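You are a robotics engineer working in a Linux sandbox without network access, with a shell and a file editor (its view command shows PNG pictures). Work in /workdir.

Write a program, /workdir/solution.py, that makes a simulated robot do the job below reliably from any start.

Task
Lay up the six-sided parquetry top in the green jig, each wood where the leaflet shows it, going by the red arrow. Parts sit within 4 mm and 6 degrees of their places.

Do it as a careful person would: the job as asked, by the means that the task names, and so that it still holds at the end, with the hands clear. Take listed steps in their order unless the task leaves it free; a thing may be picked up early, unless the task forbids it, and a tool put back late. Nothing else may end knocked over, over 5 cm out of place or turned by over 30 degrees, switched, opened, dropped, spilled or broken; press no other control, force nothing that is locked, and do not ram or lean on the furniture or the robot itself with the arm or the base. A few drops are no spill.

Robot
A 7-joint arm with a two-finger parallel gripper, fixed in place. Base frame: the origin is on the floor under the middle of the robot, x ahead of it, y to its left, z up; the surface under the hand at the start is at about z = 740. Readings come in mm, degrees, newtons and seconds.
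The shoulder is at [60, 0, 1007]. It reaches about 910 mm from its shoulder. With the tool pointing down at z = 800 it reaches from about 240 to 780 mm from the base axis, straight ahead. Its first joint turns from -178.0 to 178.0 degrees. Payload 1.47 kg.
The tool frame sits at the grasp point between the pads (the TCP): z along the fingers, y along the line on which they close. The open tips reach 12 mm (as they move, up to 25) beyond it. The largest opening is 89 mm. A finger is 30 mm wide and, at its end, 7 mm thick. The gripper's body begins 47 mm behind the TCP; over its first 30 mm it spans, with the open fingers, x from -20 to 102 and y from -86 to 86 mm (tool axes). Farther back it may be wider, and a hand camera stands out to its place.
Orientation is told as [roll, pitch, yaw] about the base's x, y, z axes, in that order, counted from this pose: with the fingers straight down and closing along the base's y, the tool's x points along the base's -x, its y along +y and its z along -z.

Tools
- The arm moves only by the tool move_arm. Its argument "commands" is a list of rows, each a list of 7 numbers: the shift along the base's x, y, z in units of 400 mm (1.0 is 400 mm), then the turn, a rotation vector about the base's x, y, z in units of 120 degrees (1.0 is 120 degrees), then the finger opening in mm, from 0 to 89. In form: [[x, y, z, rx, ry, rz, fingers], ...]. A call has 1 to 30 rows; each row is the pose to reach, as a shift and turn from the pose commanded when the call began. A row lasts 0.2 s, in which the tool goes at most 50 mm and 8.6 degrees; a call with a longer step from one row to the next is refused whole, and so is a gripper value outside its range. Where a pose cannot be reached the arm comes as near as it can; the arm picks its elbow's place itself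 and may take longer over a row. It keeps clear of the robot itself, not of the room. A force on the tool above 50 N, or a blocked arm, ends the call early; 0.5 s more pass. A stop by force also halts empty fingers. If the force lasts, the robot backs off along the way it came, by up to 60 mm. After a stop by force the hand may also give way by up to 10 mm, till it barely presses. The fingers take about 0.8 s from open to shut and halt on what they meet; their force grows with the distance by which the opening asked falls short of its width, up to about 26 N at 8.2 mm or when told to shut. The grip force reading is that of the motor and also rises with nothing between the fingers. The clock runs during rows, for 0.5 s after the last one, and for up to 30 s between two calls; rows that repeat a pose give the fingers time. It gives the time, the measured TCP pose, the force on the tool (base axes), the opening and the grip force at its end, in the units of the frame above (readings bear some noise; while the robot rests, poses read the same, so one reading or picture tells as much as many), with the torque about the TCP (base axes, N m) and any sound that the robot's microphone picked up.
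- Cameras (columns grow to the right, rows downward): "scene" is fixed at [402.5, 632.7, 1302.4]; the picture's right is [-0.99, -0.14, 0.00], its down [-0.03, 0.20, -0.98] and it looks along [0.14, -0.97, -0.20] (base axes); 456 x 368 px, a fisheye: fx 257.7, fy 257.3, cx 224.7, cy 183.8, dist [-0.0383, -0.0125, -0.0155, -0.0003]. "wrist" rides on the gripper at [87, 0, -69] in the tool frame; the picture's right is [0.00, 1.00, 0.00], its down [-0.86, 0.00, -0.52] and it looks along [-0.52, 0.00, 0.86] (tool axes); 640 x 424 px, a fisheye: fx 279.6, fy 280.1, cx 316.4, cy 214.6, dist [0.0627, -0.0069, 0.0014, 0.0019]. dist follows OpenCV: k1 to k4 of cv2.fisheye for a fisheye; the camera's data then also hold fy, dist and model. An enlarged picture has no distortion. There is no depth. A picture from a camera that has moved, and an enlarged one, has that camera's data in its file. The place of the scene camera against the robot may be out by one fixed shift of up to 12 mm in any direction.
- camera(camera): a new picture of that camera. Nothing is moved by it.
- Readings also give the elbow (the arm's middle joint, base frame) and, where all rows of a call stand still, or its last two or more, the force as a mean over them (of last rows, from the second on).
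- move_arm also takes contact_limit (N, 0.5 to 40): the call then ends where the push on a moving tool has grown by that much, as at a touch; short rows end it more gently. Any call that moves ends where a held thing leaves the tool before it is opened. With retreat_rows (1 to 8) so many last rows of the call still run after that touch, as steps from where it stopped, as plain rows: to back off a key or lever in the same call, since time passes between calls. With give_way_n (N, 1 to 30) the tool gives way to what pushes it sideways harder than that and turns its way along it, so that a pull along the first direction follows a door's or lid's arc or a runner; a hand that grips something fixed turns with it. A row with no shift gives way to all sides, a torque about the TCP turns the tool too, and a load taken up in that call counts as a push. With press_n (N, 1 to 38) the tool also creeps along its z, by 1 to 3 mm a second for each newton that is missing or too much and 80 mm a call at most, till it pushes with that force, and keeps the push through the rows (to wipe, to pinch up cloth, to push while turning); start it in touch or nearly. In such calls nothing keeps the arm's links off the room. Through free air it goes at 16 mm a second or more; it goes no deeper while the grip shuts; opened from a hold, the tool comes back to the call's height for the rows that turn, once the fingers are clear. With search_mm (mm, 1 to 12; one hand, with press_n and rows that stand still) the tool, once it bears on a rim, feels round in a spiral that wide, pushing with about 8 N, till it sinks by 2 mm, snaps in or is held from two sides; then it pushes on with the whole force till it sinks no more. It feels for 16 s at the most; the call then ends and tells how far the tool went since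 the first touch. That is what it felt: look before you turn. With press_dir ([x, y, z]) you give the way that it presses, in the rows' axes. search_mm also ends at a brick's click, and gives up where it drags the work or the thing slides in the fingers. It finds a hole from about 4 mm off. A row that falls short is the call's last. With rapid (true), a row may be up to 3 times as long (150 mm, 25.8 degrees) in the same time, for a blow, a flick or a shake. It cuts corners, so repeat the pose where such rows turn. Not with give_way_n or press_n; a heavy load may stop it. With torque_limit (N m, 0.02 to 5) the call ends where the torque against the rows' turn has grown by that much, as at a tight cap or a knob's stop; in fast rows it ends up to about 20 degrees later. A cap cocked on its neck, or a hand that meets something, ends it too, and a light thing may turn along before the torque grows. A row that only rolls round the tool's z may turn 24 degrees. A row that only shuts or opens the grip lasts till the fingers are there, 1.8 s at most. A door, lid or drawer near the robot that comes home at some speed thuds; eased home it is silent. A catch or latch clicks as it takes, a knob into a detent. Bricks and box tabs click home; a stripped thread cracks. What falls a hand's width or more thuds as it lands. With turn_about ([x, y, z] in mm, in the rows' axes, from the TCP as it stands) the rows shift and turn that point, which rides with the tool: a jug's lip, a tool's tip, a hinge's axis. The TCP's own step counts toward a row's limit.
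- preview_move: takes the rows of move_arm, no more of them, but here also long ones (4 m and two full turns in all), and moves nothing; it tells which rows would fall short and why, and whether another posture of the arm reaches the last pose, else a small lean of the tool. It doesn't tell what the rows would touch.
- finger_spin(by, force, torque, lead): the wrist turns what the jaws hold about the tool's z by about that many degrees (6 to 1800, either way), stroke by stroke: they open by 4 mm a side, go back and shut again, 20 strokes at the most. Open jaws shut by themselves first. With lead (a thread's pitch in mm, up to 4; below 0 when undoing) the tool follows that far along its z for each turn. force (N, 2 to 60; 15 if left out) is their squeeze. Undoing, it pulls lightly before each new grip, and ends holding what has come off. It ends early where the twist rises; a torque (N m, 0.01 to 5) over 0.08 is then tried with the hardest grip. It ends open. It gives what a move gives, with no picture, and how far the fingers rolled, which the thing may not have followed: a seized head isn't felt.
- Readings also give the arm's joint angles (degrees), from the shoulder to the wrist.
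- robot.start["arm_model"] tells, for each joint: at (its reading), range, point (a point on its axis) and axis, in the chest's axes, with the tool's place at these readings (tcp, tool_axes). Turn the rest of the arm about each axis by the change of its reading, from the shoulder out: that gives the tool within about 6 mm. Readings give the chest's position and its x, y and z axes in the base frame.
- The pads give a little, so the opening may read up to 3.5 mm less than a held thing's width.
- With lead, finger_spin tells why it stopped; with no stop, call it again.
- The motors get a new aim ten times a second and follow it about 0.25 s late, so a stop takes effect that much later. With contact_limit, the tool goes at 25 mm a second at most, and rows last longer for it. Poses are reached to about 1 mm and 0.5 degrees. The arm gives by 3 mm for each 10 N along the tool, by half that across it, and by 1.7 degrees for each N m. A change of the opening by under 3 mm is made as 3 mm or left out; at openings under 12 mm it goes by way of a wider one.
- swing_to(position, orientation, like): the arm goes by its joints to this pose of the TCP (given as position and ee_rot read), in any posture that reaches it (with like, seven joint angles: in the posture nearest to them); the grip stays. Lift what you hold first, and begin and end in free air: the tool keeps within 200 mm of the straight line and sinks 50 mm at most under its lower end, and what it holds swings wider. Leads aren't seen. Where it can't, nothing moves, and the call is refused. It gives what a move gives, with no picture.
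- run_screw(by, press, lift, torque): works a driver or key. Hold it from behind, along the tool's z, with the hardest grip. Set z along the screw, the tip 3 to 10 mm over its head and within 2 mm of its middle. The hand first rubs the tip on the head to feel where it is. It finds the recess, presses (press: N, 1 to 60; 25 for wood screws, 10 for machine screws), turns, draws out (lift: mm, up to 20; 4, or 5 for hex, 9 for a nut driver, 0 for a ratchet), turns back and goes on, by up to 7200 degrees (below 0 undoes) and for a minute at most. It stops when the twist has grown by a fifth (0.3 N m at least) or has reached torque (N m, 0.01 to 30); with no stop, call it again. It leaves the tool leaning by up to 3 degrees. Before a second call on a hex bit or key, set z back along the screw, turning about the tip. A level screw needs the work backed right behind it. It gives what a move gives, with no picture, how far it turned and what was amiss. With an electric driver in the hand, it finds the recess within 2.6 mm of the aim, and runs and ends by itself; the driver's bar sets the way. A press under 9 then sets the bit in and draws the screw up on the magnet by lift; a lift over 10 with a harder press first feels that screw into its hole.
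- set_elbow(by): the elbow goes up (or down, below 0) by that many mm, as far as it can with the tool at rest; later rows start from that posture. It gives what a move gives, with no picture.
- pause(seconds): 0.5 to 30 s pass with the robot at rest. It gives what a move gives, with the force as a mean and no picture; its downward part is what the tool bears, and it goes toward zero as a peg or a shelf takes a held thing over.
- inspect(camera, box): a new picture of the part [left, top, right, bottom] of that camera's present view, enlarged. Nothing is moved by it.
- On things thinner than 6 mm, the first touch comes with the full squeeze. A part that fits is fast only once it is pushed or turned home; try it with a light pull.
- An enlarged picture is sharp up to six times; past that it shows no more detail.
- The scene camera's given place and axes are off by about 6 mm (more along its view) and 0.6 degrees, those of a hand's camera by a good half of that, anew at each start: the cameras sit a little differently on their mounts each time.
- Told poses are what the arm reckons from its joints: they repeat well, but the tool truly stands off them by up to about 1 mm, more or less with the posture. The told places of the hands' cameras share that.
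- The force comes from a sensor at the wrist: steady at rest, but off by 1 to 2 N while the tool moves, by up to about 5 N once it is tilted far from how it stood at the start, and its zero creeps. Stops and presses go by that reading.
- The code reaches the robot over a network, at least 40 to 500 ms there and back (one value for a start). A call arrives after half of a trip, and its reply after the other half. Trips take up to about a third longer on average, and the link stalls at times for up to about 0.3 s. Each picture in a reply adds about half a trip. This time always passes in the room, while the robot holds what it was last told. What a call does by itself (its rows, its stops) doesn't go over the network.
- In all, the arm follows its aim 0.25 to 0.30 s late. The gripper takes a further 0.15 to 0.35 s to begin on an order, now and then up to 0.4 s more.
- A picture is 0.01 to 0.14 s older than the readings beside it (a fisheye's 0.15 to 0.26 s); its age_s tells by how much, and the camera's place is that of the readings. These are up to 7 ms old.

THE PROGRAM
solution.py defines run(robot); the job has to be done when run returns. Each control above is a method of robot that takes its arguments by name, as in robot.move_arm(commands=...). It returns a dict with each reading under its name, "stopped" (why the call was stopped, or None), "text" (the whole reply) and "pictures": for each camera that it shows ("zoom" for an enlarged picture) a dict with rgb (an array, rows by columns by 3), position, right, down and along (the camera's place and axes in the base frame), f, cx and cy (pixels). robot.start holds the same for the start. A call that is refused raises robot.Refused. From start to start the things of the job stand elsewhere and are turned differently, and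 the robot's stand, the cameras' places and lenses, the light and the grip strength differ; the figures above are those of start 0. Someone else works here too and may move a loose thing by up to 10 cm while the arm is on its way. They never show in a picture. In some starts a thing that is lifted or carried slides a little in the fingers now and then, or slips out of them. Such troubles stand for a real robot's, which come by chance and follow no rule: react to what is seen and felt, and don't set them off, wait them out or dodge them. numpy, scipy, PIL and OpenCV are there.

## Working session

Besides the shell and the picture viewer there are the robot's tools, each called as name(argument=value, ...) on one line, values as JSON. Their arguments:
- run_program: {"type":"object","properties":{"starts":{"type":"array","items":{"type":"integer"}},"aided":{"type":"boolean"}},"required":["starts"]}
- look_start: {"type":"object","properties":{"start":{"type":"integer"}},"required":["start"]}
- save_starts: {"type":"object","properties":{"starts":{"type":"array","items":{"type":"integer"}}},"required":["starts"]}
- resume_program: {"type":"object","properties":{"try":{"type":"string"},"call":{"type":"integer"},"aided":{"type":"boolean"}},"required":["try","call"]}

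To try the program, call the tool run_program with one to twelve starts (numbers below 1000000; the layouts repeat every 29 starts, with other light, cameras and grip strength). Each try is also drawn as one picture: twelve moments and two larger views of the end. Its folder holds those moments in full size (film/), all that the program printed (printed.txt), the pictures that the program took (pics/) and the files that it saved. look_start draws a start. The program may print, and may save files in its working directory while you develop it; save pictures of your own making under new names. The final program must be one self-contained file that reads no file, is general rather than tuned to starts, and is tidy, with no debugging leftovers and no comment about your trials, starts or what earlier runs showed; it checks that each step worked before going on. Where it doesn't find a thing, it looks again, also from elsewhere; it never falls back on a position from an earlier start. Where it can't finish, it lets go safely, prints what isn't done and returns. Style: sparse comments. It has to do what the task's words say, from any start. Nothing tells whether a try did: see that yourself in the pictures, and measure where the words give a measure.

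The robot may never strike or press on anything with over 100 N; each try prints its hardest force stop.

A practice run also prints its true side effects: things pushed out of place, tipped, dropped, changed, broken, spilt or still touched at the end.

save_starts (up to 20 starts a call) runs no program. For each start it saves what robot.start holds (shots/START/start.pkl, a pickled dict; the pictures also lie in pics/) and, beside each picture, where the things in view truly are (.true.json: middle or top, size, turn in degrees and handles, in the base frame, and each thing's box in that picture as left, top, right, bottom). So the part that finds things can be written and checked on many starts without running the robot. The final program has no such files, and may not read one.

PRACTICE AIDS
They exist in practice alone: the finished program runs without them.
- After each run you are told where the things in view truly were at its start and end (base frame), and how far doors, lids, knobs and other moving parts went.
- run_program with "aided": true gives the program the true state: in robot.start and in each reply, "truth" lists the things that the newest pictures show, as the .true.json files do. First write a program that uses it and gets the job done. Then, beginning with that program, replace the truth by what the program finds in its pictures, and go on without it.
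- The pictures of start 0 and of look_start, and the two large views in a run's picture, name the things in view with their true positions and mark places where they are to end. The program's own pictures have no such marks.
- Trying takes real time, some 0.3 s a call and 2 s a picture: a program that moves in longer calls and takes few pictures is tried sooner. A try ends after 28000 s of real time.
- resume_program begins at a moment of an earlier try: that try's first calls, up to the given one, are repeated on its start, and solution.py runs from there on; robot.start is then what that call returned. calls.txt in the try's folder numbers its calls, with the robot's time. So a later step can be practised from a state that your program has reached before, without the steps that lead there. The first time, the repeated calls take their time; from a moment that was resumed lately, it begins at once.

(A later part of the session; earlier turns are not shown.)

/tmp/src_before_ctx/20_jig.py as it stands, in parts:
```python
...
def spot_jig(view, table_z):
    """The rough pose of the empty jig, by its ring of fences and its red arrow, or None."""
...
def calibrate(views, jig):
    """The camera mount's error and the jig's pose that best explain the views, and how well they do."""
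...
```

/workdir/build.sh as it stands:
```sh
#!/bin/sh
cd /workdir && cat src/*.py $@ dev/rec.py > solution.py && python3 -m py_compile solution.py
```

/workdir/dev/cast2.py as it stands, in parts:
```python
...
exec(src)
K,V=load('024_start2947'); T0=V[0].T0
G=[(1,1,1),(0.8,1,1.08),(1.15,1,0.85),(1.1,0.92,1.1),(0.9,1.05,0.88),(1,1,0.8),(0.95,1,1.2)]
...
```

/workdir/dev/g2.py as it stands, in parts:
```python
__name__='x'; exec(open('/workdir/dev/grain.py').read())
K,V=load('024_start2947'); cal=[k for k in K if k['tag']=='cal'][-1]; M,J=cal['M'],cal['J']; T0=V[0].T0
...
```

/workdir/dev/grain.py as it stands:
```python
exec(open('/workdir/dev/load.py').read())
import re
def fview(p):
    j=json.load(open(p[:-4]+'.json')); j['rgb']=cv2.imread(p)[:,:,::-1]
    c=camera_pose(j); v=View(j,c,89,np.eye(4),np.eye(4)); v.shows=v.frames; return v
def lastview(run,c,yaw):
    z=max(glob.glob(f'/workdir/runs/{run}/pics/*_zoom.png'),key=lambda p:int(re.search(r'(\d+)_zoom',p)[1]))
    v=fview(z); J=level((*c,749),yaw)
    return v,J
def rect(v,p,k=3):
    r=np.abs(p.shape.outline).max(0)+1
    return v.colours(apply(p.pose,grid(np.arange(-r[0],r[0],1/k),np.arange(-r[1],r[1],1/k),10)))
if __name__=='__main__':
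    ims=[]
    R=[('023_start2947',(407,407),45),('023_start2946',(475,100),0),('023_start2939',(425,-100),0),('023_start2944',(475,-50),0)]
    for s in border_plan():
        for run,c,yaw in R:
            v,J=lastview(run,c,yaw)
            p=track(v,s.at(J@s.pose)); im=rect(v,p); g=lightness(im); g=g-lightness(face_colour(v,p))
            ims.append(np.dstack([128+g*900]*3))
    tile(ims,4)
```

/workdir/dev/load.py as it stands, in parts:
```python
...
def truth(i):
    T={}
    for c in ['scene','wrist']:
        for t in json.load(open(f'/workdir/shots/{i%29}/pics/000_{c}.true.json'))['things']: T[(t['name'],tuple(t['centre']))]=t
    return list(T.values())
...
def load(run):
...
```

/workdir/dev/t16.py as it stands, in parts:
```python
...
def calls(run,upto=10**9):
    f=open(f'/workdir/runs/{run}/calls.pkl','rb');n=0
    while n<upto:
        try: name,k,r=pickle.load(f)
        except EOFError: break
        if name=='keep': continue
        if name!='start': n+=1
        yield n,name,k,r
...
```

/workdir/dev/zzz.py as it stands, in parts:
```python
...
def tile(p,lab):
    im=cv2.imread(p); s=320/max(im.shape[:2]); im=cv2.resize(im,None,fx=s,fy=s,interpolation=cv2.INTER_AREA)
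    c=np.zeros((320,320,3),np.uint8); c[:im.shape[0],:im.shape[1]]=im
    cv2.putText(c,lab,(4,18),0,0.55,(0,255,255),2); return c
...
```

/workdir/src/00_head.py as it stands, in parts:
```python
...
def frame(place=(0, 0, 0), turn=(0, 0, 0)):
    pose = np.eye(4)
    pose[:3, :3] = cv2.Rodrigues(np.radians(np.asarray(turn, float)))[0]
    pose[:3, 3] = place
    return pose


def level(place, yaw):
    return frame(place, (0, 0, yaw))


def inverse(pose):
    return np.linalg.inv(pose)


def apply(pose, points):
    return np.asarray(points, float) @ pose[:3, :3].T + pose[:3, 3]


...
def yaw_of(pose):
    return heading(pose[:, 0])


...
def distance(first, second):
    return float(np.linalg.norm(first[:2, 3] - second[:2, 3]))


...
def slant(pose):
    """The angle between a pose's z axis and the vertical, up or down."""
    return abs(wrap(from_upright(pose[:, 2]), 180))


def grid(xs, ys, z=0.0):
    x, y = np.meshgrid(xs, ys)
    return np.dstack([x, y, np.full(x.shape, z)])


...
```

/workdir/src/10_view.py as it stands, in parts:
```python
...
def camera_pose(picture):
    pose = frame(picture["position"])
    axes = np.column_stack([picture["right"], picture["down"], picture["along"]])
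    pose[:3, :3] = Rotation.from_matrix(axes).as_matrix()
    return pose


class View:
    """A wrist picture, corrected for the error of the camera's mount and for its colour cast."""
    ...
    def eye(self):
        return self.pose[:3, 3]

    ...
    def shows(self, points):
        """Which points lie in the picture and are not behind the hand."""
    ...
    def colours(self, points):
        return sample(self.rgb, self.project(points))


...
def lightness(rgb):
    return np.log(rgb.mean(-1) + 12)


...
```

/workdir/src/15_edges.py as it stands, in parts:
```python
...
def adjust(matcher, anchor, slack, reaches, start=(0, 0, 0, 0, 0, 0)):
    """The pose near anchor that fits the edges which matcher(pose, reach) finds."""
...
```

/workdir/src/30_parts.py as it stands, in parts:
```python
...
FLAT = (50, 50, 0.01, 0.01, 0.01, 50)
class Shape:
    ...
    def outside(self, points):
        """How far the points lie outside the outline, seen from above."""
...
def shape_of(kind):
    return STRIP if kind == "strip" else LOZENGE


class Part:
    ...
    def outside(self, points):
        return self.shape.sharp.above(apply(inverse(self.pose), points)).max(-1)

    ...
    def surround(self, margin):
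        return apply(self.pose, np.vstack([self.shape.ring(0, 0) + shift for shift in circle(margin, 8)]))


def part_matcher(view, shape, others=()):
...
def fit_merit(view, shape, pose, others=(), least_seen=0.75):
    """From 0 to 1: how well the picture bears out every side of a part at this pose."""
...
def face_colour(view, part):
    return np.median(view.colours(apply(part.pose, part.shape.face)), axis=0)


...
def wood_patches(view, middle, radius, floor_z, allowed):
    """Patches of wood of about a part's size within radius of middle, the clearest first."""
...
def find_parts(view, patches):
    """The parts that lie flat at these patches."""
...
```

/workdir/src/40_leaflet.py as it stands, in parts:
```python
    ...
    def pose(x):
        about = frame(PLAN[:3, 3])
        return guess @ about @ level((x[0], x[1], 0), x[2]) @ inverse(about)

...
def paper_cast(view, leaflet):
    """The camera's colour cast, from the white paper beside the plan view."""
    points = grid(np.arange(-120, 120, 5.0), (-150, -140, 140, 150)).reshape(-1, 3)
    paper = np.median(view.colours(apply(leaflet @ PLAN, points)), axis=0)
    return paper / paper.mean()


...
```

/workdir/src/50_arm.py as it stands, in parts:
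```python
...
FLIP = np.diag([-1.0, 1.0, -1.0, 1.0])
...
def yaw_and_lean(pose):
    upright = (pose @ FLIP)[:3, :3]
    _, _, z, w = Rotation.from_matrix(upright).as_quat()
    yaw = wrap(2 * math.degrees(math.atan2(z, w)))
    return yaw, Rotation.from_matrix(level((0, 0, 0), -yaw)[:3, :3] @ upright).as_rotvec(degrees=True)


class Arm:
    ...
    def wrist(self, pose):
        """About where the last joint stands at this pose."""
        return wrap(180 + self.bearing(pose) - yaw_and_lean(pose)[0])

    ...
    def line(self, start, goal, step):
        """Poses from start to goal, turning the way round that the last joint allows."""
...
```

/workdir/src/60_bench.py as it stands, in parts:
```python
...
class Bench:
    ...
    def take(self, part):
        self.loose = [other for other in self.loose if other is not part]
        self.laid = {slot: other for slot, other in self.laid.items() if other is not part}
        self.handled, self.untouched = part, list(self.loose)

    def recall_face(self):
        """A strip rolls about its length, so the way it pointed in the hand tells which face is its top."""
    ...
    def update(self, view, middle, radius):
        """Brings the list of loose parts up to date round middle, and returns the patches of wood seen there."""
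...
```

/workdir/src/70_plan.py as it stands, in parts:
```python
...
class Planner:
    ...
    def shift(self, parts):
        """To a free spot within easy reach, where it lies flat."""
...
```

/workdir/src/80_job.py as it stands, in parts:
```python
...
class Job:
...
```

View /tmp/a.png

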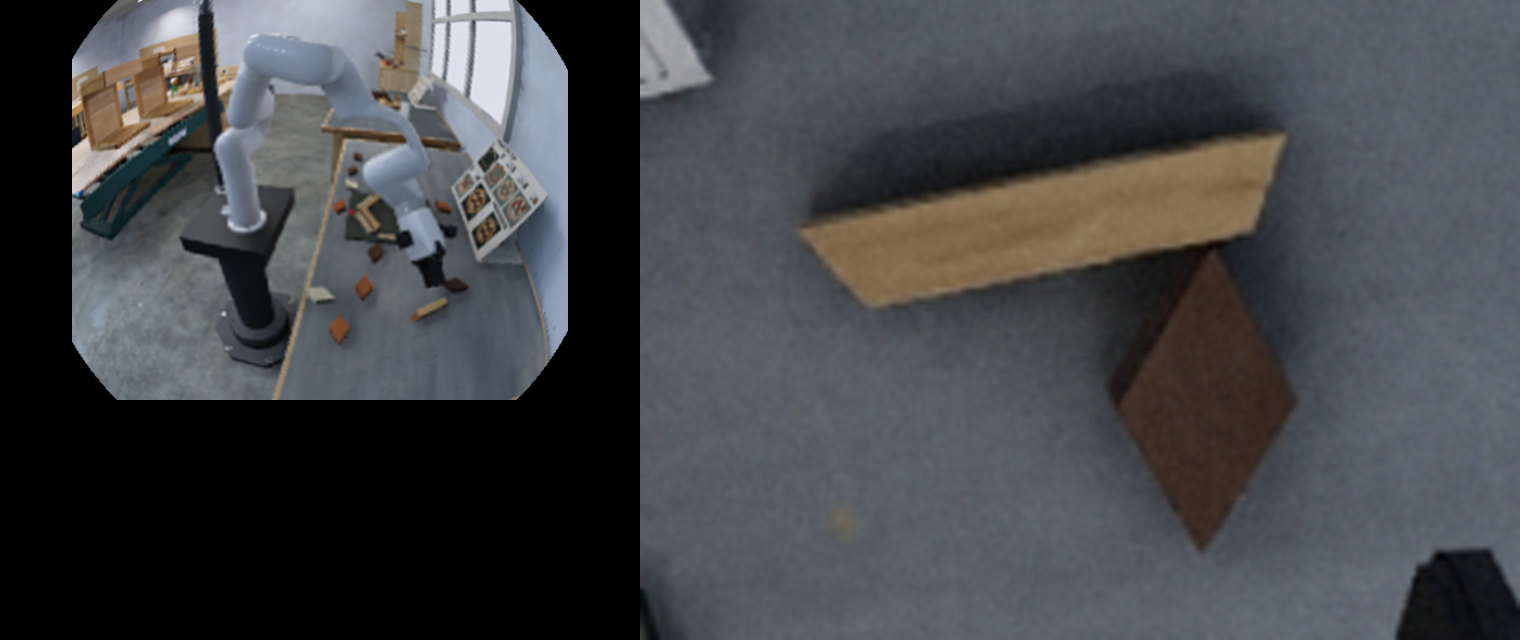

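```bash
cd /workdir && cat > dev/g3.py <<'E'
__name__='x'; exec(open('/workdir/dev/grain.py').read())
run='026_start2951'
T0=load('024_start2947')[1][0].T0
def fv(n,M=np.eye(4)):
    p=glob.glob(f'/workdir/runs/{run}/pics/{n:03d}_*.png')[-1]
    j=json.load(open(p[:-4]+'.json')); j['rgb']=cv2.imread(p)[:,:,::-1]
    return View(j,camera_pose(j)@inverse(T0),89,T0,M)
J=spot_jig(fv(2),740); J[2,3]=749
M,J,a=calibrate([fv(n) for n in (9,11,14,16,19,21,24,27)],J); print(J[:3,3],a)
for t in truth(2951):
    if abs(t['centre'][0]-808)<5: print(t)
ims=[]
for n in (49,52,41,44,148,158,194,196):
    v=fv(n,M)
    P=find_parts(v,wood_patches(v,np.array([720,-200,750.]),170,740,lambda p:np.ones(p.shape[:2],bool)))
    P=[p for p in P if p.kind=='strip' and distance(p.pose,J)>140]
    print(n,[(p.pose[:2,3].round().tolist(),round(yaw_of(p.pose)),round(p.merit,2)) for p in P])
    for p in P:
        im=rect(v,p); g=lightness(im)-lightness(face_colour(v,p)); im=np.dstack([128+g*900]*3).clip(0,255).astype('u1').copy()
        cv2.putText(im,f'{n} {p.pose[:2,3].round()}',(3,12),0,0.4,(255,0,0),1); ims.append(im)
tile(ims,3,scale=1.5)
E
python3 dev/g3.py
```

```text
[523.79 101.16 749.  ] 0.9896049896049897
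{'name': 'mitred border strip', 'centre': [808.0, -198.0, 750.0], 'size': [115.0, 22.0, 20.0], 'yaw': 89.0, 'tilt': 0, 'foot_top_z': [740.0, 760.0], 'box': [202, 308, 243, 326]}
49 []
52 [([608.0, -128.0], -94, 1.0), ([807.0, -197.0], 89, 1.0)]
41 [([608.0, -128.0], -94, 1.0), ([807.0, -197.0], 89, 1.0)]
44 []
148 [([807.0, -202.0], -91, 0.55)]
158 [([742.0, -145.0], 90, 1.0)]
194 [([616.0, -252.0], 29, 1.0)]
196 [([616.0, -252.0], 29, 1.0)]
```

View /tmp/a.png

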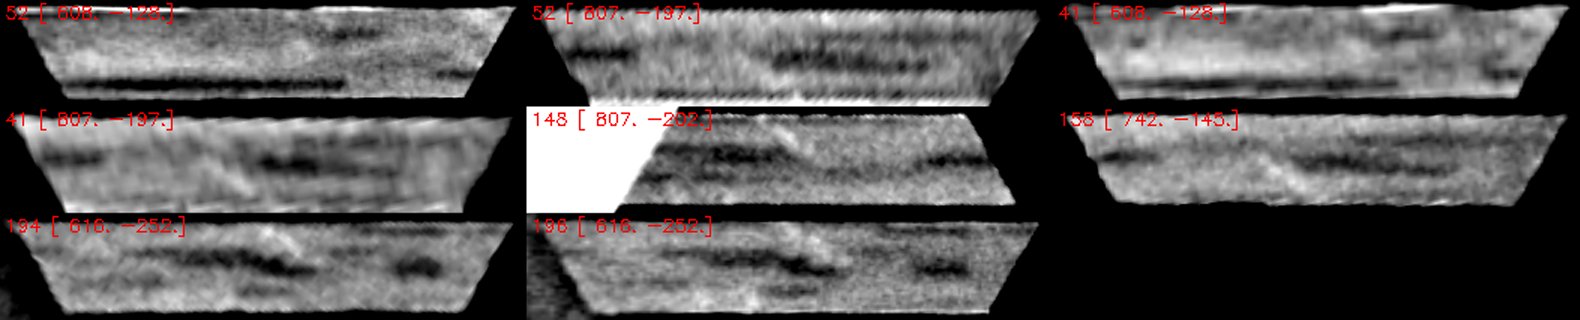

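```bash
cd /workdir && cat dev/rec.py lg.sh dev/mkfinal.py dev/ed.py && ./build.sh
```

```text
import pickle as _pk, time as _time
MAXCALLS=1300
CHAOS=globals().get('CHAOS',0)
def _chaos(s,name,k):
    if not CHAOS or name!='move_arm' or s.last is None: return None
    c=k['commands']
    if c[0][6]!=0 or s.last['gripper_width']<10 or s.last['grasp_force']<10 or s.n-s.dropped<45: return None
    if s.rng.random()>CHAOS*len(c)*(0.3 if 'contact_limit' in k else 1): return None
    j=max(s.rng.integers(len(c)),s.rng.integers(len(c)))
    w=s.last['gripper_width']+10
    rows=[r[:6]+[w if i>=j else 0] for i,r in enumerate(c[:j+2])]
    s.r.move_arm(**dict(k,commands=rows))
    s.r.move_arm(commands=[[0,0,0.06,0,0,0,w]])
    r=s.r.move_arm(commands=[[0,0,0,0,0,0,0]]*2)
    s.dropped=s.n;dbg('CHAOS',j,len(c))
    return dict(r,stopped='chaos')
def near_truth(part):
    T=_R.truth
    if not T: return None
    T=[t for t in (T['things'] if isinstance(T,dict) else T) if part.kind in t['name']]
    t=min(T,key=lambda t:np.linalg.norm(np.array(t['centre'])-part.pose[:3,3]),default=None)
    return t and (t['centre'],t['yaw'],t['tilt'])
class _Rec:
    truth=None;last=None;dropped=0
    def __init__(s, robot):
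        s.r=robot; s.start=robot.start; s.Refused=robot.Refused; s.n=0; s.rng=np.random.default_rng(int(abs(robot.start['pictures']['wrist']['rgb'].astype(int).sum())))
        s.f=open('log.txt','w'); s.p=open('calls.pkl','wb'); _pk.dump(('start',{},robot.start),s.p)
    def __getattr__(s,name):
        def call(**k):
            s.n+=1
            if s.n>MAXCALLS: raise SystemExit('too many calls')
            try: r=_chaos(s,name,k) or getattr(s.r,name)(**k)
            except s.Refused as e:
                dbg('REFUSED',name,e); _pk.dump((name,k,str(e)),s.p); raise
            s.truth=r.get('truth') or getattr(s.__class__,'truth',None)
            if 'position' in r: s.last=r
            q=dict(r); q['pictures']={c:dict(p,rgb=cv2.imencode('.jpg',p['rgb'],[cv2.IMWRITE_JPEG_QUALITY,97,cv2.IMWRITE_JPEG_SAMPLING_FACTOR,cv2.IMWRITE_JPEG_SAMPLING_FACTOR_444])[1]) for c,p in r.get('pictures',{}).items()}
            _pk.dump((name,k,q),s.p); s.p.flush()
            if 'position' in r:
                print('   ',s.n,name,len(k.get('commands',[])),{a:b for a,b in k.items() if a not in('commands','position','orientation','like')} or '',r['time_s'],r['position'],r['ee_rot'],'F',r['wrist_force'],'T',r['torque'],'w',r['gripper_width'],r['grasp_force'],'q',[round(v) for v in r['joint angles']],(r['stopped'] or '')[:110],file=s.f,flush=True)
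            else: print('   ',s.n,name,k.get('box',''),r['text'][:200] if name=='preview_move' else '',file=s.f,flush=True)
            return r
        return call
def dbg(*a):
    print(f'#{_R.n}',*[np.round(x,2).tolist() if isinstance(x,(np.ndarray,float,np.floating)) else x for x in a],file=_R.f,flush=True)
def six(T): return np.r_[T[:3,3],turn_between(np.eye(4),T)]
def keep(tag,**k):
    _pk.dump(('keep',dict(k,tag=tag,n=_R.n),None),_R.p)
_run=run
def run(robot):
    global _R
    _R=_Rec(robot); t=_time.time()
    _run(_R)
    _R.p.flush()
    dbg('END real',_time.time()-t,'cpu',_time.process_time())
#!/bin/sh
# lg.sh run from to
awk -v a=$2 -v b=$3 '{n=$1; sub(/#/,"",n); if (n+0>=a && n+0<=b) print}' /workdir/runs/$1/log.txt | sed -E "s/\[//g;s/\]//g;s/, / /g;s/ q .*stopped in/ STOP/;s/ q [-0-9 ]*$//;s/move_arm/m/;s/'contact_limit'/cl/;s/: the force on the tool changed.*//;s/^ +//" | cut -c1-${4:-170}
import glob, re
text = "".join(open(p).read() for p in sorted(glob.glob("/workdir/src/*.py")))
lines = [l for l in text.split("\n") if not re.match(r"\s*(dbg|keep)\(", l)]
text = "\n".join(l.rstrip() for l in lines).rstrip() + "\n"
text = text.replace("except self.setbacks as trouble:", "except self.setbacks:")
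assert not re.search(r"\b(dbg|keep|six|near_truth|truth)\(", text)
open("/workdir/solution.py", "w").write(text)
compile(text, "solution.py", "exec")
for n, l in enumerate(text.split("\n"), 1):
    if len(l) > 120:
        print("LONG", n, len(l), l)
print(len(text.split("\n")), "lines")
def sub(path,old,new,cnt=1):
    path='/workdir/'+path
    s=open(path).read(); assert s.count(old)>=1,(path,old); open(path,'w').write(s.replace(old,new,cnt))
def cut(path,start,end,new):
    path='/workdir/'+path
    s=open(path).read(); i=s.index(start); j=s.index(end,i) if end else len(s); open(path,'w').write(s[:i]+new+s[j:])
```

run_program(starts=[2951], aided=true)

```text
start 2951: the program ran to its end; ended at 811 s after 458 calls; force stops 0; side effects: none; picture: runs/027_start2951/film.png
truly, at the start (base frame, mm): mitred border strip middle [713.0, -30.0, 750.0], turned -94.0 degrees; mitred border strip middle [651.0, 386.0, 750.0], turned -85.0 degrees; mitred border strip middle [669.0, 536.0, 750.0], turned -20.0 degrees; mitred border strip middle [609.0, -130.0, 750.0], turned -94.0 degrees; mitred border strip middle [561.0, -299.0, 750.0], turned 119.0 degrees; mitred border strip middle [808.0, -198.0, 750.0], turned 89.0 degrees; maple lozenge middle [462.0, 401.0, 750.0], turned -125.0 degrees; maple lozenge middle [374.0, 259.0, 750.0], turned 133.0 degrees; maple lozenge middle [343.0, -246.0, 750.0], turned -13.0 degrees; maple lozenge middle [572.0, 311.0, 750.0], turned -150.0 degrees; cherry lozenge middle [346.0, 121.0, 750.0], turned -95.0 degrees; cherry lozenge middle [446.0, -204.0, 750.0], turned 91.0 degrees; cherry lozenge middle [402.0, -332.0, 750.0], turned -83.0 degrees; cherry lozenge middle [715.0, 184.0, 750.0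], turned 130.0 degrees; walnut lozenge middle [368.0, 377.0, 750.0], turned -101.0 degrees; walnut lozenge middle [711.0, -181.0, 750.0], turned -14.0 degrees
truly, at the end (base frame, mm): mitred border strip middle [447.0, 145.0, 759.0], turned -120.0 degrees; mitred border strip middle [525.0, 190.0, 759.0], turned -180.0 degrees; mitred border strip middle [525.0, 11.0, 759.0], turned 0.0 degrees; mitred border strip middle [448.0, 55.0, 759.0], turned -60.0 degrees; mitred border strip middle [602.0, 145.0, 759.0], turned 120.0 degrees; mitred border strip middle [602.0, 55.0, 759.0], turned 60.0 degrees; maple lozenge middle [593.0, 100.0, 759.0], turned -90.0 degrees; maple lozenge middle [526.0, 140.0, 759.0], turned 90.0 degrees; maple lozenge middle [525.0, 61.0, 759.0], turned 90.0 degrees; maple lozenge middle [457.0, 100.0, 759.0], turned -90.0 degrees; cherry lozenge middle [560.0, 42.0, 759.0], turned -150.0 degrees; cherry lozenge middle [559.0, 120.0, 759.0], turned -150.0 degrees; cherry lozenge middle [491.0, 81.0, 759.0], turned 30.0 degrees; cherry lozenge middle [491.0, 160.0, 759.0], turned -150.0 degrees; walnut lozenge middle [492.0, 42.0, 759.0], turned 150.0 degrees; walnut lozenge middle [491.0, 120.0, 759.0], turned -30.0 degrees
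```

```bash
cd /workdir && grep -n -E "MOVE|STRAY|TROUBLE|GONE" runs/027_start2951/log.txt | cut -c1-200 | head -14
```

```text
45:#40 MOVE strip lay 14 [608.13, -129.45, 749.4, -0.0, -0.0, -93.89] r 563 lean 0.0 open 35.5
73:#60 MOVE strip lay 15 [560.82, -298.45, 749.4, -0.0, 0.0, 118.94] r 583 lean 0.0 open 35.5
101:#80 MOVE strip lay 18 [649.3, 386.17, 749.4, -0.0, -0.0, -85.61] r 704 lean 0.0 open 35.5
129:#100 MOVE strip lay 18 [711.86, -28.51, 749.4, 0.0, 0.0, -94.4] r 652 lean 0.0 open 35.5
157:#120 MOVE strip rake 48 [667.7, 536.03, 749.4, -0.0, -0.0, -19.77] r 810 lean 44.0 open 18.0
168:#129 MOVE strip lay 20 [589.26, 460.35, 749.4, -0.0, -0.0, -48.57] r 701 lean 0.0 open 35.5
196:#149 MOVE strip rake 73 [807.33, -196.86, 749.4, -0.0, -0.0, 89.42] r 773 lean 32.0 open 18.0
207:#158 MOVE strip shift 45 [734.09, -178.25, 749.4, -0.0, -0.0, 74.84] r 697 lean 0.0 open 30.5
222:#172 MOVE strip lay 16 [619.36, -259.42, 749.4, -0.0, -0.0, 34.56] r 617 lean 0.0 open 35.5
250:#192 MOVE maple lay 10 [342.33, -245.04, 749.4, -0.0, 0.0, 166.85] r 374 lean 0.0 open 52.4
277:#211 MOVE maple lay 10 [372.58, 258.33, 749.4, -0.0, 0.0, 132.23] r 405 lean 0.0 open 52.4
304:#230 MOVE maple lay 20 [461.18, 400.64, 749.4, -0.0, -0.0, 55.13] r 567 lean 0.0 open 52.4
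332:#250 MOVE maple lay 21 [571.1, 310.89, 749.4, -0.0, -0.0, 29.37] r 598 lean 0.0 open 52.4
359:#269 MOVE maple tidy 20 [456.79, 99.4, 758.4, 0.0, 0.0, 91.19] r 409 lean 0.0 open 0
```

```bash
cd /workdir && cat >> dev/g3.py <<'E'
K,V=load('027_start2951')
class R: 
    start=pickle.load(open('/workdir/runs/027_start2951/calls.pkl','rb'))[2]; Refused=Exception
job=Job(R); arm,bench=job.arm,job.bench
arm.mount=M; bench.jig=J; bench.leaflet=[k for k in K if k['tag']=='leaf'][-1]['L']
for n in (39,41,44,46,49,52,158):
    v=fv(n,M); bench.update(v,v.eye,420)
bench.loose=[p for p in bench.loose if p.kind!='strip' or np.linalg.norm(p.pose[:2,3]-(742,-145))<9]
arm.pose=arm.aim=v.tool
S=[p for p in bench.loose if p.kind=='strip']
m=job.planner.shift(S)
print('grasp',six(inverse(m.part.pose)@m.start@FLIP),m.across,m.opening,'end',six(m.end@inverse(m.start)@m.part.pose), 'lean',slant(m.end),yaw_and_lean(m.end), arm.wrist(m.start),arm.wrist(m.end))
for n in (52,77,102,125,218,226,228):
    v=fv(n,M); P=find_parts(v,wood_patches(v,v.eye,420,740,lambda p:np.ones(p.shape[:2],bool)))
    print(n,[(p.pose[:2,3].round().tolist(),round(yaw_of(p.pose)),round(p.merit,2)) for p in P if p.kind=='strip' and p.merit>0.75])
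E
python3 dev/g3.py | tail -9
```

```text
196 [([616.0, -252.0], 29, 1.0)]
grasp [  0.     0.    25.18   0.    -0.   180.  ] 21.5 35.5 end [ 620.1  -259.98  750.      0.      0.     30.33] lean 1.0833173064384027e-05 (-149.66882308443667, array([-0., -0.,  0.])) -102.3519553256292 -55.23594536273845
52 [([608.0, -128.0], -94, 1.0), ([807.0, -197.0], 90, 1.0)]
77 [([561.0, -297.0], 119, 1.0)]
102 [([650.0, 387.0], -86, 1.0), ([615.0, 137.0], -59, 0.9)]
125 [([712.0, -28.0], -94, 1.0)]
218 [([668.0, 537.0], -20, 1.0)]
226 [([599.0, 452.0], -40, 1.0)]
228 [([599.0, 452.0], -40, 1.0)]
```

```bash
cd /workdir && cat >> dev/g3.py <<'E'
print('----')
bench.loose=[]
for n in (39,41,44,46,49,52):
    v=fv(n,M); bench.update(v,v.eye,420)
bench.loose=[p for p in bench.loose if p.kind!='strip' or p.pose[0,3]>790 or p.pose[1,3]>500]
show=lambda t:print(t,[(p.pose[:2,3].round().tolist(),six(p.pose)[3:].round().tolist(),round(p.merit,2)) for p in bench.loose if p.kind=='strip'])
show('survey')
cast=paper_cast(fv(31,M),bench.leaflet)
for c in (1,cast):
  for w in (80,79.5,18):
    keepl=list(bench.loose)
    v=fv(148,M); v.width=w; v.rgb=np.float32(v.rgb/c); bench.update(v,np.array([807,-197,750.]),130); show(f'148 {w}')
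    last=bench.loose; bench.loose=keepl
bench.loose=last
bench.take([p for p in bench.loose if p.pose[0,3]>790][0])
v=fv(158,M); bench.update(v,np.array([760,-150,750.]),220); show('158')
bench.recall_face(); show('recall')
S=[p for p in bench.loose if p.kind=='strip' and p.pose[1,3]<0]
if S[0].pose[2,2]>0: S[0].pose=S[0].pose@frame(turn=(0,180,0))
m=job.planner.shift(S)
print('grasp',six(inverse(m.part.pose)@m.start@FLIP),m.across,m.opening,'end',six(m.end@inverse(m.start)@m.part.pose), 'lean',slant(m.end),yaw_and_lean(m.end), len(arm.line(m.start,m.end,30)))
E
python3 dev/g3.py | sed -n '/----/,$p'
```

```text
----
survey [([807.0, -197.0], [0.0, 0.0, 90.0], 1.0), ([669.0, 535.0], [0.0, 0.0, -20.0], 1.0)]
148 80 [([807.0, -197.0], [0.0, 0.0, 90.0], 1.0), ([669.0, 535.0], [0.0, 0.0, -20.0], 1.0)]
148 79.5 [([807.0, -197.0], [0.0, 0.0, 90.0], 1.0), ([669.0, 535.0], [0.0, 0.0, -20.0], 1.0)]
148 18 [([807.0, -197.0], [0.0, 0.0, 90.0], 1.0), ([669.0, 535.0], [0.0, 0.0, -20.0], 1.0)]
148 80 [([807.0, -197.0], [0.0, 0.0, 90.0], 1.0), ([669.0, 535.0], [0.0, 0.0, -20.0], 1.0)]
148 79.5 [([807.0, -197.0], [0.0, 0.0, 90.0], 1.0), ([669.0, 535.0], [0.0, 0.0, -20.0], 1.0)]
148 18 [([807.0, -197.0], [0.0, 0.0, 90.0], 1.0), ([669.0, 535.0], [0.0, 0.0, -20.0], 1.0)]
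158 [([742.0, -145.0], [0.0, 0.0, 90.0], 1.0), ([669.0, 535.0], [0.0, 0.0, -20.0], 1.0)]
recall [([742.0, -145.0], [0.0, 0.0, 90.0], 1.0), ([669.0, 535.0], [0.0, 0.0, -20.0], 1.0)]
grasp [  -0.      0.    -31.18    0.   -180.      0.  ] 21.5 35.5 end [ 620.1  -259.98  753.89  121.51   32.97   17.16] lean 54.99999994500013 (-149.63633118843688, array([55.,  0.,  0.])) 19
```

```bash
cd /workdir && cat >> dev/g3.py <<'E'
print('====')
rng=np.random.default_rng(0)
for z in (748.2,748.4,748.6):
    J2=J.copy(); J2[2,3]=z
    M2,J2,a=calibrate([fv(n) for n in (9,11,14,16,19,21,24,27)],J2)
    for n in (125,148):
      for k in range(4):
        v=fv(n,M2); v.width=80; v.rgb=np.float32(v.rgb/cast)
        P=find_parts(v,wood_patches(v,np.array([807,-197,750.])+rng.uniform(-1.5,1.5,3),130,z-9,lambda p:np.ones(p.shape[:2],bool)))
        print(z,n,[(p.pose[:2,3].round().tolist(),round(yaw_of(p.pose)),round(p.merit,2)) for p in P if p.kind=='strip'])
E
python3 dev/g3.py | sed -n '/====/,$p'
```

```text
====
748.2 125 []
748.2 125 []
748.2 125 []
748.2 125 []
748.2 148 []
748.2 148 []
748.2 148 []
748.2 148 []
748.4 125 []
748.4 125 []
748.4 125 []
748.4 125 []
748.4 148 []
748.4 148 []
748.4 148 []
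748.4 148 []
748.6 125 []
748.6 125 []
748.6 125 []
748.6 125 []
748.6 148 []
748.6 148 []
748.6 148 []
748.6 148 []
```

```bash
cd /workdir && cat >> dev/g3.py <<'E'
print('####')
for z in (748.2,748.3,748.4,748.5,748.6):
    J2=J.copy(); J2[2,3]=z
    M2,J2,a=calibrate([fv(n) for n in (9,11,14,16,19,21,24,27)],J2); bench.jig=J2; bench.loose=[]
    out=[]
    for n in (39,41,44,46,49,148):
        v=fv(n,M2); v.rgb=np.float32(v.rgb/cast)
        if n==148: v.width=80; bench.update(v,np.array([807,-197,750.]),130)
        else: bench.update(v,v.eye,420)
        out.append([(n,p.pose[:2,3].round().tolist(),round(yaw_of(p.pose)),round(p.merit,2)) for p in bench.loose if p.pose[0,3]>790])
    print(z,out)
E
python3 dev/g3.py | sed -n '/####/,$p'
```

```text
####
748.2 [[], [(41, [807.0, -197.0], 89, 1.0)], [(44, [807.0, -197.0], 89, 1.0)], [(46, [807.0, -197.0], 89, 1.0)], [(49, [807.0, -197.0], 89, 1.0)], [(148, [807.0, -197.0], 89, 1.0)]]
748.3 [[], [(41, [807.0, -197.0], 89, 1.0)], [(44, [807.0, -197.0], 89, 1.0)], [(46, [807.0, -197.0], 89, 1.0)], [(49, [807.0, -197.0], 89, 1.0)], [(148, [807.0, -197.0], 89, 1.0)]]
748.4 [[], [(41, [807.0, -197.0], 89, 1.0)], [(44, [807.0, -197.0], 89, 1.0)], [(46, [807.0, -197.0], 89, 1.0)], [(49, [807.0, -197.0], 89, 1.0)], [(148, [807.0, -197.0], 89, 1.0)]]
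748.5 [[], [(41, [807.0, -197.0], 89, 1.0)], [(44, [807.0, -197.0], 89, 1.0)], [(46, [807.0, -197.0], 89, 1.0)], [(49, [807.0, -197.0], 89, 1.0)], [(148, [807.0, -197.0], 89, 1.0)]]
748.6 [[], [(41, [807.0, -197.0], 89, 1.0)], [(44, [807.0, -197.0], 89, 1.0)], [(46, [807.0, -197.0], 89, 1.0)], [(49, [807.0, -197.0], 89, 1.0)], [(148, [807.0, -197.0], 89, 1.0)]]
```

```bash
cd /workdir && sed -i "s/T0=load('024_start2947')/T0=load('027_start2951')/" dev/g3.py && python3 dev/g3.py | sed -n '/----/,$p' | cut -c1-220
```

```text
----
survey [([807.0, -197.0], [0.0, 0.0, 90.0], 1.0), ([669.0, 535.0], [0.0, 0.0, -20.0], 1.0)]
148 80 [([807.0, -197.0], [0.0, 0.0, 90.0], 1.0), ([669.0, 535.0], [0.0, 0.0, -20.0], 1.0)]
148 79.5 [([807.0, -197.0], [0.0, 0.0, 90.0], 1.0), ([669.0, 535.0], [0.0, 0.0, -20.0], 1.0)]
148 18 [([807.0, -197.0], [0.0, 0.0, 90.0], 1.0), ([669.0, 535.0], [0.0, 0.0, -20.0], 1.0)]
148 80 [([807.0, -197.0], [0.0, 0.0, 90.0], 1.0), ([669.0, 535.0], [0.0, 0.0, -20.0], 1.0)]
148 79.5 [([807.0, -197.0], [0.0, 0.0, 90.0], 1.0), ([669.0, 535.0], [0.0, 0.0, -20.0], 1.0)]
148 18 [([807.0, -197.0], [0.0, 0.0, 90.0], 1.0), ([669.0, 535.0], [0.0, 0.0, -20.0], 1.0)]
158 [([742.0, -145.0], [0.0, 0.0, 90.0], 1.0), ([669.0, 535.0], [0.0, 0.0, -20.0], 1.0)]
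recall [([742.0, -145.0], [0.0, 0.0, 90.0], 1.0), ([669.0, 535.0], [0.0, 0.0, -20.0], 1.0)]
grasp [  -0.     -0.    -31.18    0.   -180.      0.  ] 21.5 35.5 end [ 620.1  -259.98  753.89  121.51   32.97   17.16] lean 54.99999994500007 (-149.63976126255466, array([55.,  0.,  0.])) 19
====
748.2 125 []
748.2 125 []
748.2 125 []
748.2 125 []
748.2 148 [([807.0, -205.0], -91, 0.76)]
748.2 148 []
748.2 148 [([807.0, -203.0], -91, 0.78)]
748.2 148 [([808.0, -203.0], -93, 0.6)]
748.4 125 []
748.4 125 []
748.4 125 []
748.4 125 []
748.4 148 [([807.0, -205.0], -91, 0.76)]
748.4 148 []
748.4 148 [([807.0, -205.0], -91, 0.7)]
748.4 148 [([807.0, -204.0], -91, 0.76)]
748.6 125 []
748.6 125 []
748.6 125 []
748.6 125 []
748.6 148 [([807.0, -205.0], -91, 0.76)]
748.6 148 [([807.0, -205.0], -91, 0.78)]
748.6 148 []
748.6 148 []
####
748.2 [[], [(41, [807.0, -197.0], 89, 1.0)], [(44, [807.0, -197.0], 89, 1.0)], [(46, [807.0, -197.0], 89, 1.0)], [(49, [807.0, -197.0], 89, 1.0)], [(148, [807.0, -197.0], 89, 1.0)]]
748.3 [[], [(41, [807.0, -197.0], 89, 1.0)], [(44, [807.0, -197.0], 89, 1.0)], [(46, [807.0, -197.0], 89, 1.0)], [(49, [807.0, -197.0], 89, 1.0)], [(148, [807.0, -197.0], 89, 1.0)]]
748.4 [[], [(41, [807.0, -197.0], 89, 1.0)], [(44, [807.0, -197.0], 89, 1.0)], [(46, [807.0, -197.0], 89, 1.0)], [(49, [807.0, -197.0], 89, 1.0)], [(148, [807.0, -205.0], -91, 0.76)]]
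748.5 [[], [(41, [807.0, -197.0], 90, 1.0)], [(44, [807.0, -197.0], 90, 1.0)], [(46, [807.0, -197.0], 90, 1.0)], [(49, [807.0, -197.0], 90, 1.0)], [(148, [807.0, -197.0], 90, 1.0)]]
748.6 [[], [(41, [807.0, -197.0], 89, 1.0)], [(44, [807.0, -197.0], 89, 1.0)], [(46, [807.0, -197.0], 89, 1.0)], [(49, [807.0, -197.0], 89, 1.0)], [(148, [807.0, -197.0], 89, 1.0)]]
```

```bash
cd /workdir && cat dev/falls.py | head -30; ls runs | sed 's/_start.*//' | uniq -c | tr '\n' ' '; echo; cat > dev/flips.py <<'E'
import glob,pickle,collections
from multiprocessing import Pool
def one(d):
    f=open(d,'rb'); last=None; on_edge=collections.Counter(); seen=set()
    while True:
        try: name,k,r=pickle.load(f)
        except Exception: break
        if isinstance(r,dict) and r.get('truth'):
            T=r['truth']; T=T['things'] if isinstance(T,dict) else T
            if r.get('pictures'): last=T
            for t in T:
                if ('lozenge' in t['name'] or 'strip' in t['name']) and t.get('tilt',0)>60: seen.add((t['name'].split()[-1][0],round(t['tilt']/90)*90))
    if last is None: return None
    log=open(d.replace('calls.pkl','log.txt')).read()
    return d.split('/')[-2],log.count('slipped out'),sorted(seen),[(t['name'][:6],t['tilt']) for t in last if ('lozenge' in t['name'] or 'strip' in t['name']) and t.get('tilt',0)>10]
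for r in Pool(8).map(one,sorted(glob.glob('/workdir/runs/*/calls.pkl'))):
    if r and (r[1] or r[2]): print(*r)
E
python3 dev/flips.py; nproc
```

```text
import glob,pickle,sys,numpy as np
def wrap(a): return (a+180)%360-180
for d in sorted(glob.glob('/workdir/runs/'+sys.argv[1]+'*/calls.pkl')):
    f=open(d,'rb'); R=[]
    try:
        while True:
            n,k,r=pickle.load(f)
            if isinstance(r,dict):
                r.pop('pictures',None); R.append(r)
    except EOFError: pass
    def things(r):
        T=r.get('truth'); return (T['things'] if isinstance(T,dict) else T) or []
    for i,r in enumerate(R):
        if 'left' in (r.get('stopped') or ''):
            j=i-1
            while j>0 and not ('position' in R[j] and things(R[j])): j-=1
            A=things(R[j]); p=np.array(R[j]['position'])
            a=min(A,key=lambda t:np.linalg.norm(np.array(t['centre'][:2])-p[:2]))
            k=i+3
            while k<len(R)-1 and not things(R[k]): k+=1
            if k>=len(R): continue
            B=[t for t in things(R[k]) if t['name']==a['name'] and not any(np.linalg.norm(np.subtract(t['centre'],u['centre']))<3 for u in A if u is not a)]
            turn=wrap(r['ee_rot'][2]-R[j]['ee_rot'][2])
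            print(d[14:-10],i,a['name'][:6],'d%.0f'%np.linalg.norm(np.array(a['centre'][:2])-p[:2]),'tilt0',a['tilt'],'z',r['position'][2],[(t['tilt'],round(wrap(t['yaw']-a['yaw']-turn))) for t in B])
      1 003       1 004       1 006       5 007       1 008       1 009       4 010       6 011       8 012      12 013      11 014       2 015      12 016       2 017      12 018      12 019       6 020       6 021      12 022      12 023       2 024       6 025      12 026       1 027 
012_start0 6 [('s', 90), ('s', 180)] [('mitred', 90), ('mitred', 180)]
012_start1 2 [] []
012_start2 8 [('l', 180), ('s', 90), ('s', 180)] [('mitred', 180), ('mitred', 30), ('maple ', 180)]
012_start3 5 [] []
012_start5 3 [('s', 90)] [('mitred', 90)]
012_start6 3 [] []
012_start7 5 [] []
012_start8 8 [('s', 90), ('s', 180)] [('mitred', 90)]
013_start58 1 [('s', 90), ('s', 180)] [('mitred', 180)]
013_start59 1 [('s', 90), ('s', 180)] [('mitred', 180)]
013_start63 2 [] []
013_start64 2 [('s', 90), ('s', 180)] [('mitred', 180)]
013_start66 0 [('s', 90), ('s', 180)] [('mitred', 180)]
013_start70 1 [] []
013_start71 0 [('s', 90), ('s', 180)] []
013_start72 1 [] []
013_start73 2 [('s', 90), ('s', 180)] [('mitred', 180), ('mitred', 180)]
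014_start74 1 [] []
014_start75 1 [('s', 90), ('s', 180)] [('mitred', 180)]
014_start76 0 [('s', 90), ('s', 180)] [('mitred', 180)]
014_start79 0 [('s', 90), ('s', 180)] [('mitred', 180)]
014_start80 0 [('s', 90)] []
014_start81 0 [('s', 90), ('s', 180)] [('mitred', 180)]
014_start82 0 [('s', 90), ('s', 180)] [('mitred', 180)]
014_start83 0 [('s', 90), ('s', 180)] [('mitred', 180)]
014_start84 0 [('s', 90)] []
014_start85 1 [] []
014_start86 0 [('s', 90)] []
015_start75 1 [] []
016_start100 1 [('s', 90), ('s', 180)] [('mitred', 180)]
016_start103 3 [('l', 180), ('s', 90), ('s', 180)] [('mitred', 180), ('mitred', 180), ('cherry', 180)]
016_start104 5 [('s', 90)] []
016_start108 3 [('s', 90), ('s', 180)] [('mitred', 180)]
016_start110 4 [('s', 90), ('s', 180)] [('mitred', 180)]
016_start114 1 [('s', 90), ('s', 180)] [('mitred', 180)]
016_start87 2 [('l', 180), ('s', 90), ('s', 180)] [('mitred', 180), ('maple ', 180)]
016_start88 3 [('s', 90)] []
016_start90 4 [('s', 90)] []
016_start92 1 [('s', 90)] []
016_start95 4 [('l', 90), ('s', 90), ('s', 180)] [('mitred', 180)]
016_start97 5 [('l', 90), ('s', 90), ('s', 180)] [('mitred', 180)]
017_start89 3 [('s', 90)] []
020_start58 0 [('s', 90), ('s', 180)] []
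020_start63 2 [('s', 90), ('s', 180)] [('mitred', 90)]
020_start64 1 [('s', 90), ('s', 180)] []
020_start71 0 [('s', 90), ('s', 180)] [('mitred', 180)]
020_start77 1 [('s', 90), ('s', 180)] [('mitred', 118)]
020_start89 0 [('s', 90), ('s', 180)] []
021_start63 0 [('s', 90), ('s', 180)] [('mitred', 180)]
021_start64 1 [('s', 90), ('s', 180)] [('mitred', 90)]
021_start73 1 [('s', 90), ('s', 180)] []
021_start77 0 [('s', 90), ('s', 180)] [('mitred', 180)]
021_start79 0 [('s', 90), ('s', 180)] [('mitred', 180)]
021_start86 1 [('s', 90), ('s', 180)] []
025_start110 4 [('l', 90), ('l', 180)] [('cherry', 180)]
025_start71 5 [('s', 90)] []
025_start74 3 [] []
025_start79 4 [] []
025_start83 2 [] []
2
```

```bash
cd /workdir && cat > dev/g4.py <<'E'
exec(open('/workdir/dev/load.py').read())
from multiprocessing import Pool
def one(run):
    K,V=load(run); cal=[k for k in K if k['tag']=='cal']
    if not cal: return []
    M,J=cal[-1]['M'],cal[-1]['J']; n0=[k for k in K if k['tag']=='leaf'][-1]['n']; out=[]; first={}; count=0
    for n,L in V.items():
        if n<=n0 or not L.truth: continue
        count+=1
        T=L.truth['things'] if isinstance(L.truth,dict) else L.truth
        v=None
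        for t in T:
            kind='strip' if 'strip' in t['name'] else t['name'].split()[0] if 'lozenge' in t['name'] else None
            if not kind or abs(t['centre'][2]-750)>1 or 2<t['tilt']<178: continue
            v=v or L(M); sh=shape_of(kind)
            d=np.linalg.norm(v.eye[:2]-t['centre'][:2])
            if d>(300 if count<=5 else 150): continue
            pose=level((*t['centre'][:2],J[2,3]+1),t['yaw']+(t['tilt']>90)*180)
            if v.shows(Part(kind,pose).surround(3)).mean()<0.9: continue
            pose,_=adjust(part_matcher(v,sh),pose,FLAT,(5,3,2)); m=fit_merit(v,sh,pose)
            if m<0.75: continue
            r=np.abs(sh.outline).max(0).round()
            G=grid(np.arange(-r[0],r[0]+.1,.5),np.arange(-r[1],r[1]+.1,.5),10)
            out.append(dict(run=run,n=n,count=count,kind=kind,c=tuple(t['centre'][:2]),flip=t['tilt']>90,m=m,d=d,h=v.eye[2]-760,zoom=v.fisheye is None,im=v.colours(apply(pose,G)).astype('f2')))
    return out
runs=[d.split('/')[-2] for p in ('012','013','014','016','020','021','025') for d in sorted(glob.glob(f'/workdir/runs/{p}*/calls.pkl'))]
D=sum(Pool(2).map(one,runs,1),[]); pickle.dump(D,open('/workdir/dev/grains.pkl','wb')); print(len(D),Counter((d['kind'],d['flip']) for d in D))
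E
time python3 dev/g4.py
```

```text
5667 Counter({('strip', False): 1636, ('cherry', False): 1565, ('maple', False): 1524, ('walnut', False): 815, ('strip', True): 116, ('cherry', True): 6, ('maple', True): 5})
real	0m51.350s
user	1m37.366s
sys	0m2.659s
```

```bash
cd /workdir && cat > dev/g5.py <<'E'
exec(open('/workdir/dev/load.py').read())
D=pickle.load(open('/workdir/dev/grains.pkl','rb'))
def desc(d,margin,s1,s2):
    sh=shape_of(d['kind']); r=np.abs(sh.outline).max(0).round()
    G=grid(np.arange(-r[0],r[0]+.1,.5),np.arange(-r[1],r[1]+.1,.5),10)
    key=(d['kind']=='strip',margin)
    if key not in C: C[key]=np.float32(sh.outside(G)<-margin)
    m=C[key]; L=lightness(d['im'].astype('f4'))
    b=lambda s:cv2.GaussianBlur(L*m,(0,0),2*s[0],sigmaY=2*s[1])/(cv2.GaussianBlur(m,(0,0),2*s[0],sigmaY=2*s[1])+1e-6)
    g=(b(s1)-b(s2))[m>0]; g-=g.mean()
    return g/np.linalg.norm(g)
C={}
def test(kinds,*a,show=False):
    S={0:[],1:[],2:[]}; bad=[]
    for run in sorted({d['run'] for d in D}):
      for kind in kinds:
        R=[d for d in D if d['run']==run and d['kind']==kind]
        for d in R: d['g']=desc(d,*a)
        ref=[d for d in R if d['count']<=5 and not d['flip']]
        homes={d['c'] for d in ref}
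        if len(homes)<(6 if kind=='strip' else 4): continue
        for d in R:
            if d['count']<=5: continue
            c=max(max(d['g']@e['g'],-1 if kind=='strip' else d['g'][::-1]@e['g']) for e in ref)
            k=2 if d['flip'] else int(d['c'] not in homes); S[k].append(c)
            if (k<2 and c<0.55) or (k==2 and c>0.45): bad.append((run,d['n'],d['c'],k,round(c,2),d['zoom'],d))
    print(kinds,a,*[f"{n}:{len(S[k])} {np.percentile(S[k],q).round(2)}" for k,n,q in ((0,'home',[0,1,5,50]),(1,'moved',[0,1,5,50]),(2,'flip',[50,95,100])) if S[k]])
    return bad
if __name__=='__main__':
  for margin in (2.5,3.5):
    for s1,s2 in (((1,.5),(4,4)),((2,.5),(2,3)),((1,.5),(1,3)),((1,.7),(8,8)),((.7,.7),(2.5,2.5)),((3,.5),(3,2))):
        test(['strip'],margin,s1,s2)
  for k in ('maple','cherry'):
    for s1,s2 in (((.7,.7),(4,4)),((1,1),(8,8)),((.7,.7),(2.5,2.5))): test([k],3,s1,s2)
E
time python3 dev/g5.py
```

```text
['strip'] (2.5, (1, 0.5), (4, 4)) home:532 [0.62 0.67 0.8  0.93] moved:448 [0.61 0.64 0.75 0.91] flip:112 [0.3  0.53 0.56]
['strip'] (2.5, (2, 0.5), (2, 3)) home:532 [0.67 0.76 0.83 0.94] moved:448 [0.65 0.67 0.8  0.93] flip:112 [0.3  0.52 0.56]
['strip'] (2.5, (1, 0.5), (1, 3)) home:532 [0.6  0.69 0.79 0.93] moved:448 [0.6  0.62 0.74 0.91] flip:112 [0.28 0.5  0.53]
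['strip'] (2.5, (1, 0.7), (8, 8)) home:532 [0.69 0.74 0.83 0.94] moved:448 [0.7  0.74 0.82 0.93] flip:112 [0.38 0.53 0.59]
['strip'] (2.5, (0.7, 0.7), (2.5, 2.5)) home:532 [0.47 0.57 0.71 0.89] moved:448 [0.47 0.54 0.63 0.86] flip:112 [0.23 0.44 0.48]
['strip'] (2.5, (3, 0.5), (3, 2)) home:532 [0.61 0.72 0.79 0.93] moved:448 [0.59 0.62 0.76 0.92] flip:112 [0.22 0.44 0.47]
['strip'] (3.5, (1, 0.5), (4, 4)) home:532 [0.62 0.68 0.81 0.93] moved:448 [0.61 0.69 0.76 0.92] flip:112 [0.37 0.55 0.59]
['strip'] (3.5, (2, 0.5), (2, 3)) home:532 [0.68 0.78 0.84 0.95] moved:448 [0.69 0.77 0.82 0.94] flip:112 [0.36 0.59 0.63]
['strip'] (3.5, (1, 0.5), (1, 3)) home:532 [0.6  0.7  0.81 0.94] moved:448 [0.6  0.69 0.78 0.92] flip:112 [0.34 0.55 0.61]
['strip'] (3.5, (1, 0.7), (8, 8)) home:532 [0.66 0.74 0.83 0.95] moved:448 [0.7  0.75 0.83 0.93] flip:112 [0.39 0.53 0.58]
['strip'] (3.5, (0.7, 0.7), (2.5, 2.5)) home:532 [0.48 0.58 0.72 0.9 ] moved:448 [0.49 0.55 0.67 0.88] flip:112 [0.3  0.48 0.57]
['strip'] (3.5, (3, 0.5), (3, 2)) home:532 [0.64 0.77 0.83 0.94] moved:448 [0.7  0.75 0.81 0.93] flip:112 [0.3  0.55 0.61]
['maple'] (3, (0.7, 0.7), (4, 4)) home:959 [0.01 0.11 0.28 0.8 ] moved:148 [0.06 0.13 0.27 0.79] flip:5 [0.33 0.35 0.35]
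['maple'] (3, (1, 1), (8, 8)) home:959 [0.03 0.15 0.48 0.89] moved:148 [0.13 0.18 0.4  0.86] flip:5 [0.51 0.56 0.57]
['maple'] (3, (0.7, 0.7), (2.5, 2.5)) home:959 [0.03 0.09 0.22 0.73] moved:148 [0.07 0.12 0.22 0.73] flip:5 [0.23 0.24 0.24]
['cherry'] (3, (0.7, 0.7), (4, 4)) home:1097 [0.11 0.25 0.38 0.74] moved:76 [0.5  0.56 0.59 0.74] flip:6 [0.34 0.4  0.41]
['cherry'] (3, (1, 1), (8, 8)) home:1097 [0.18 0.42 0.57 0.84] moved:76 [0.57 0.64 0.69 0.82] flip:6 [0.42 0.49 0.49]
['cherry'] (3, (0.7, 0.7), (2.5, 2.5)) home:1097 [0.15 0.2  0.29 0.67] moved:76 [0.47 0.48 0.5  0.68] flip:6 [0.31 0.37 0.38]
real	0m28.660s
user	0m28.406s
sys	0m0.390s
```

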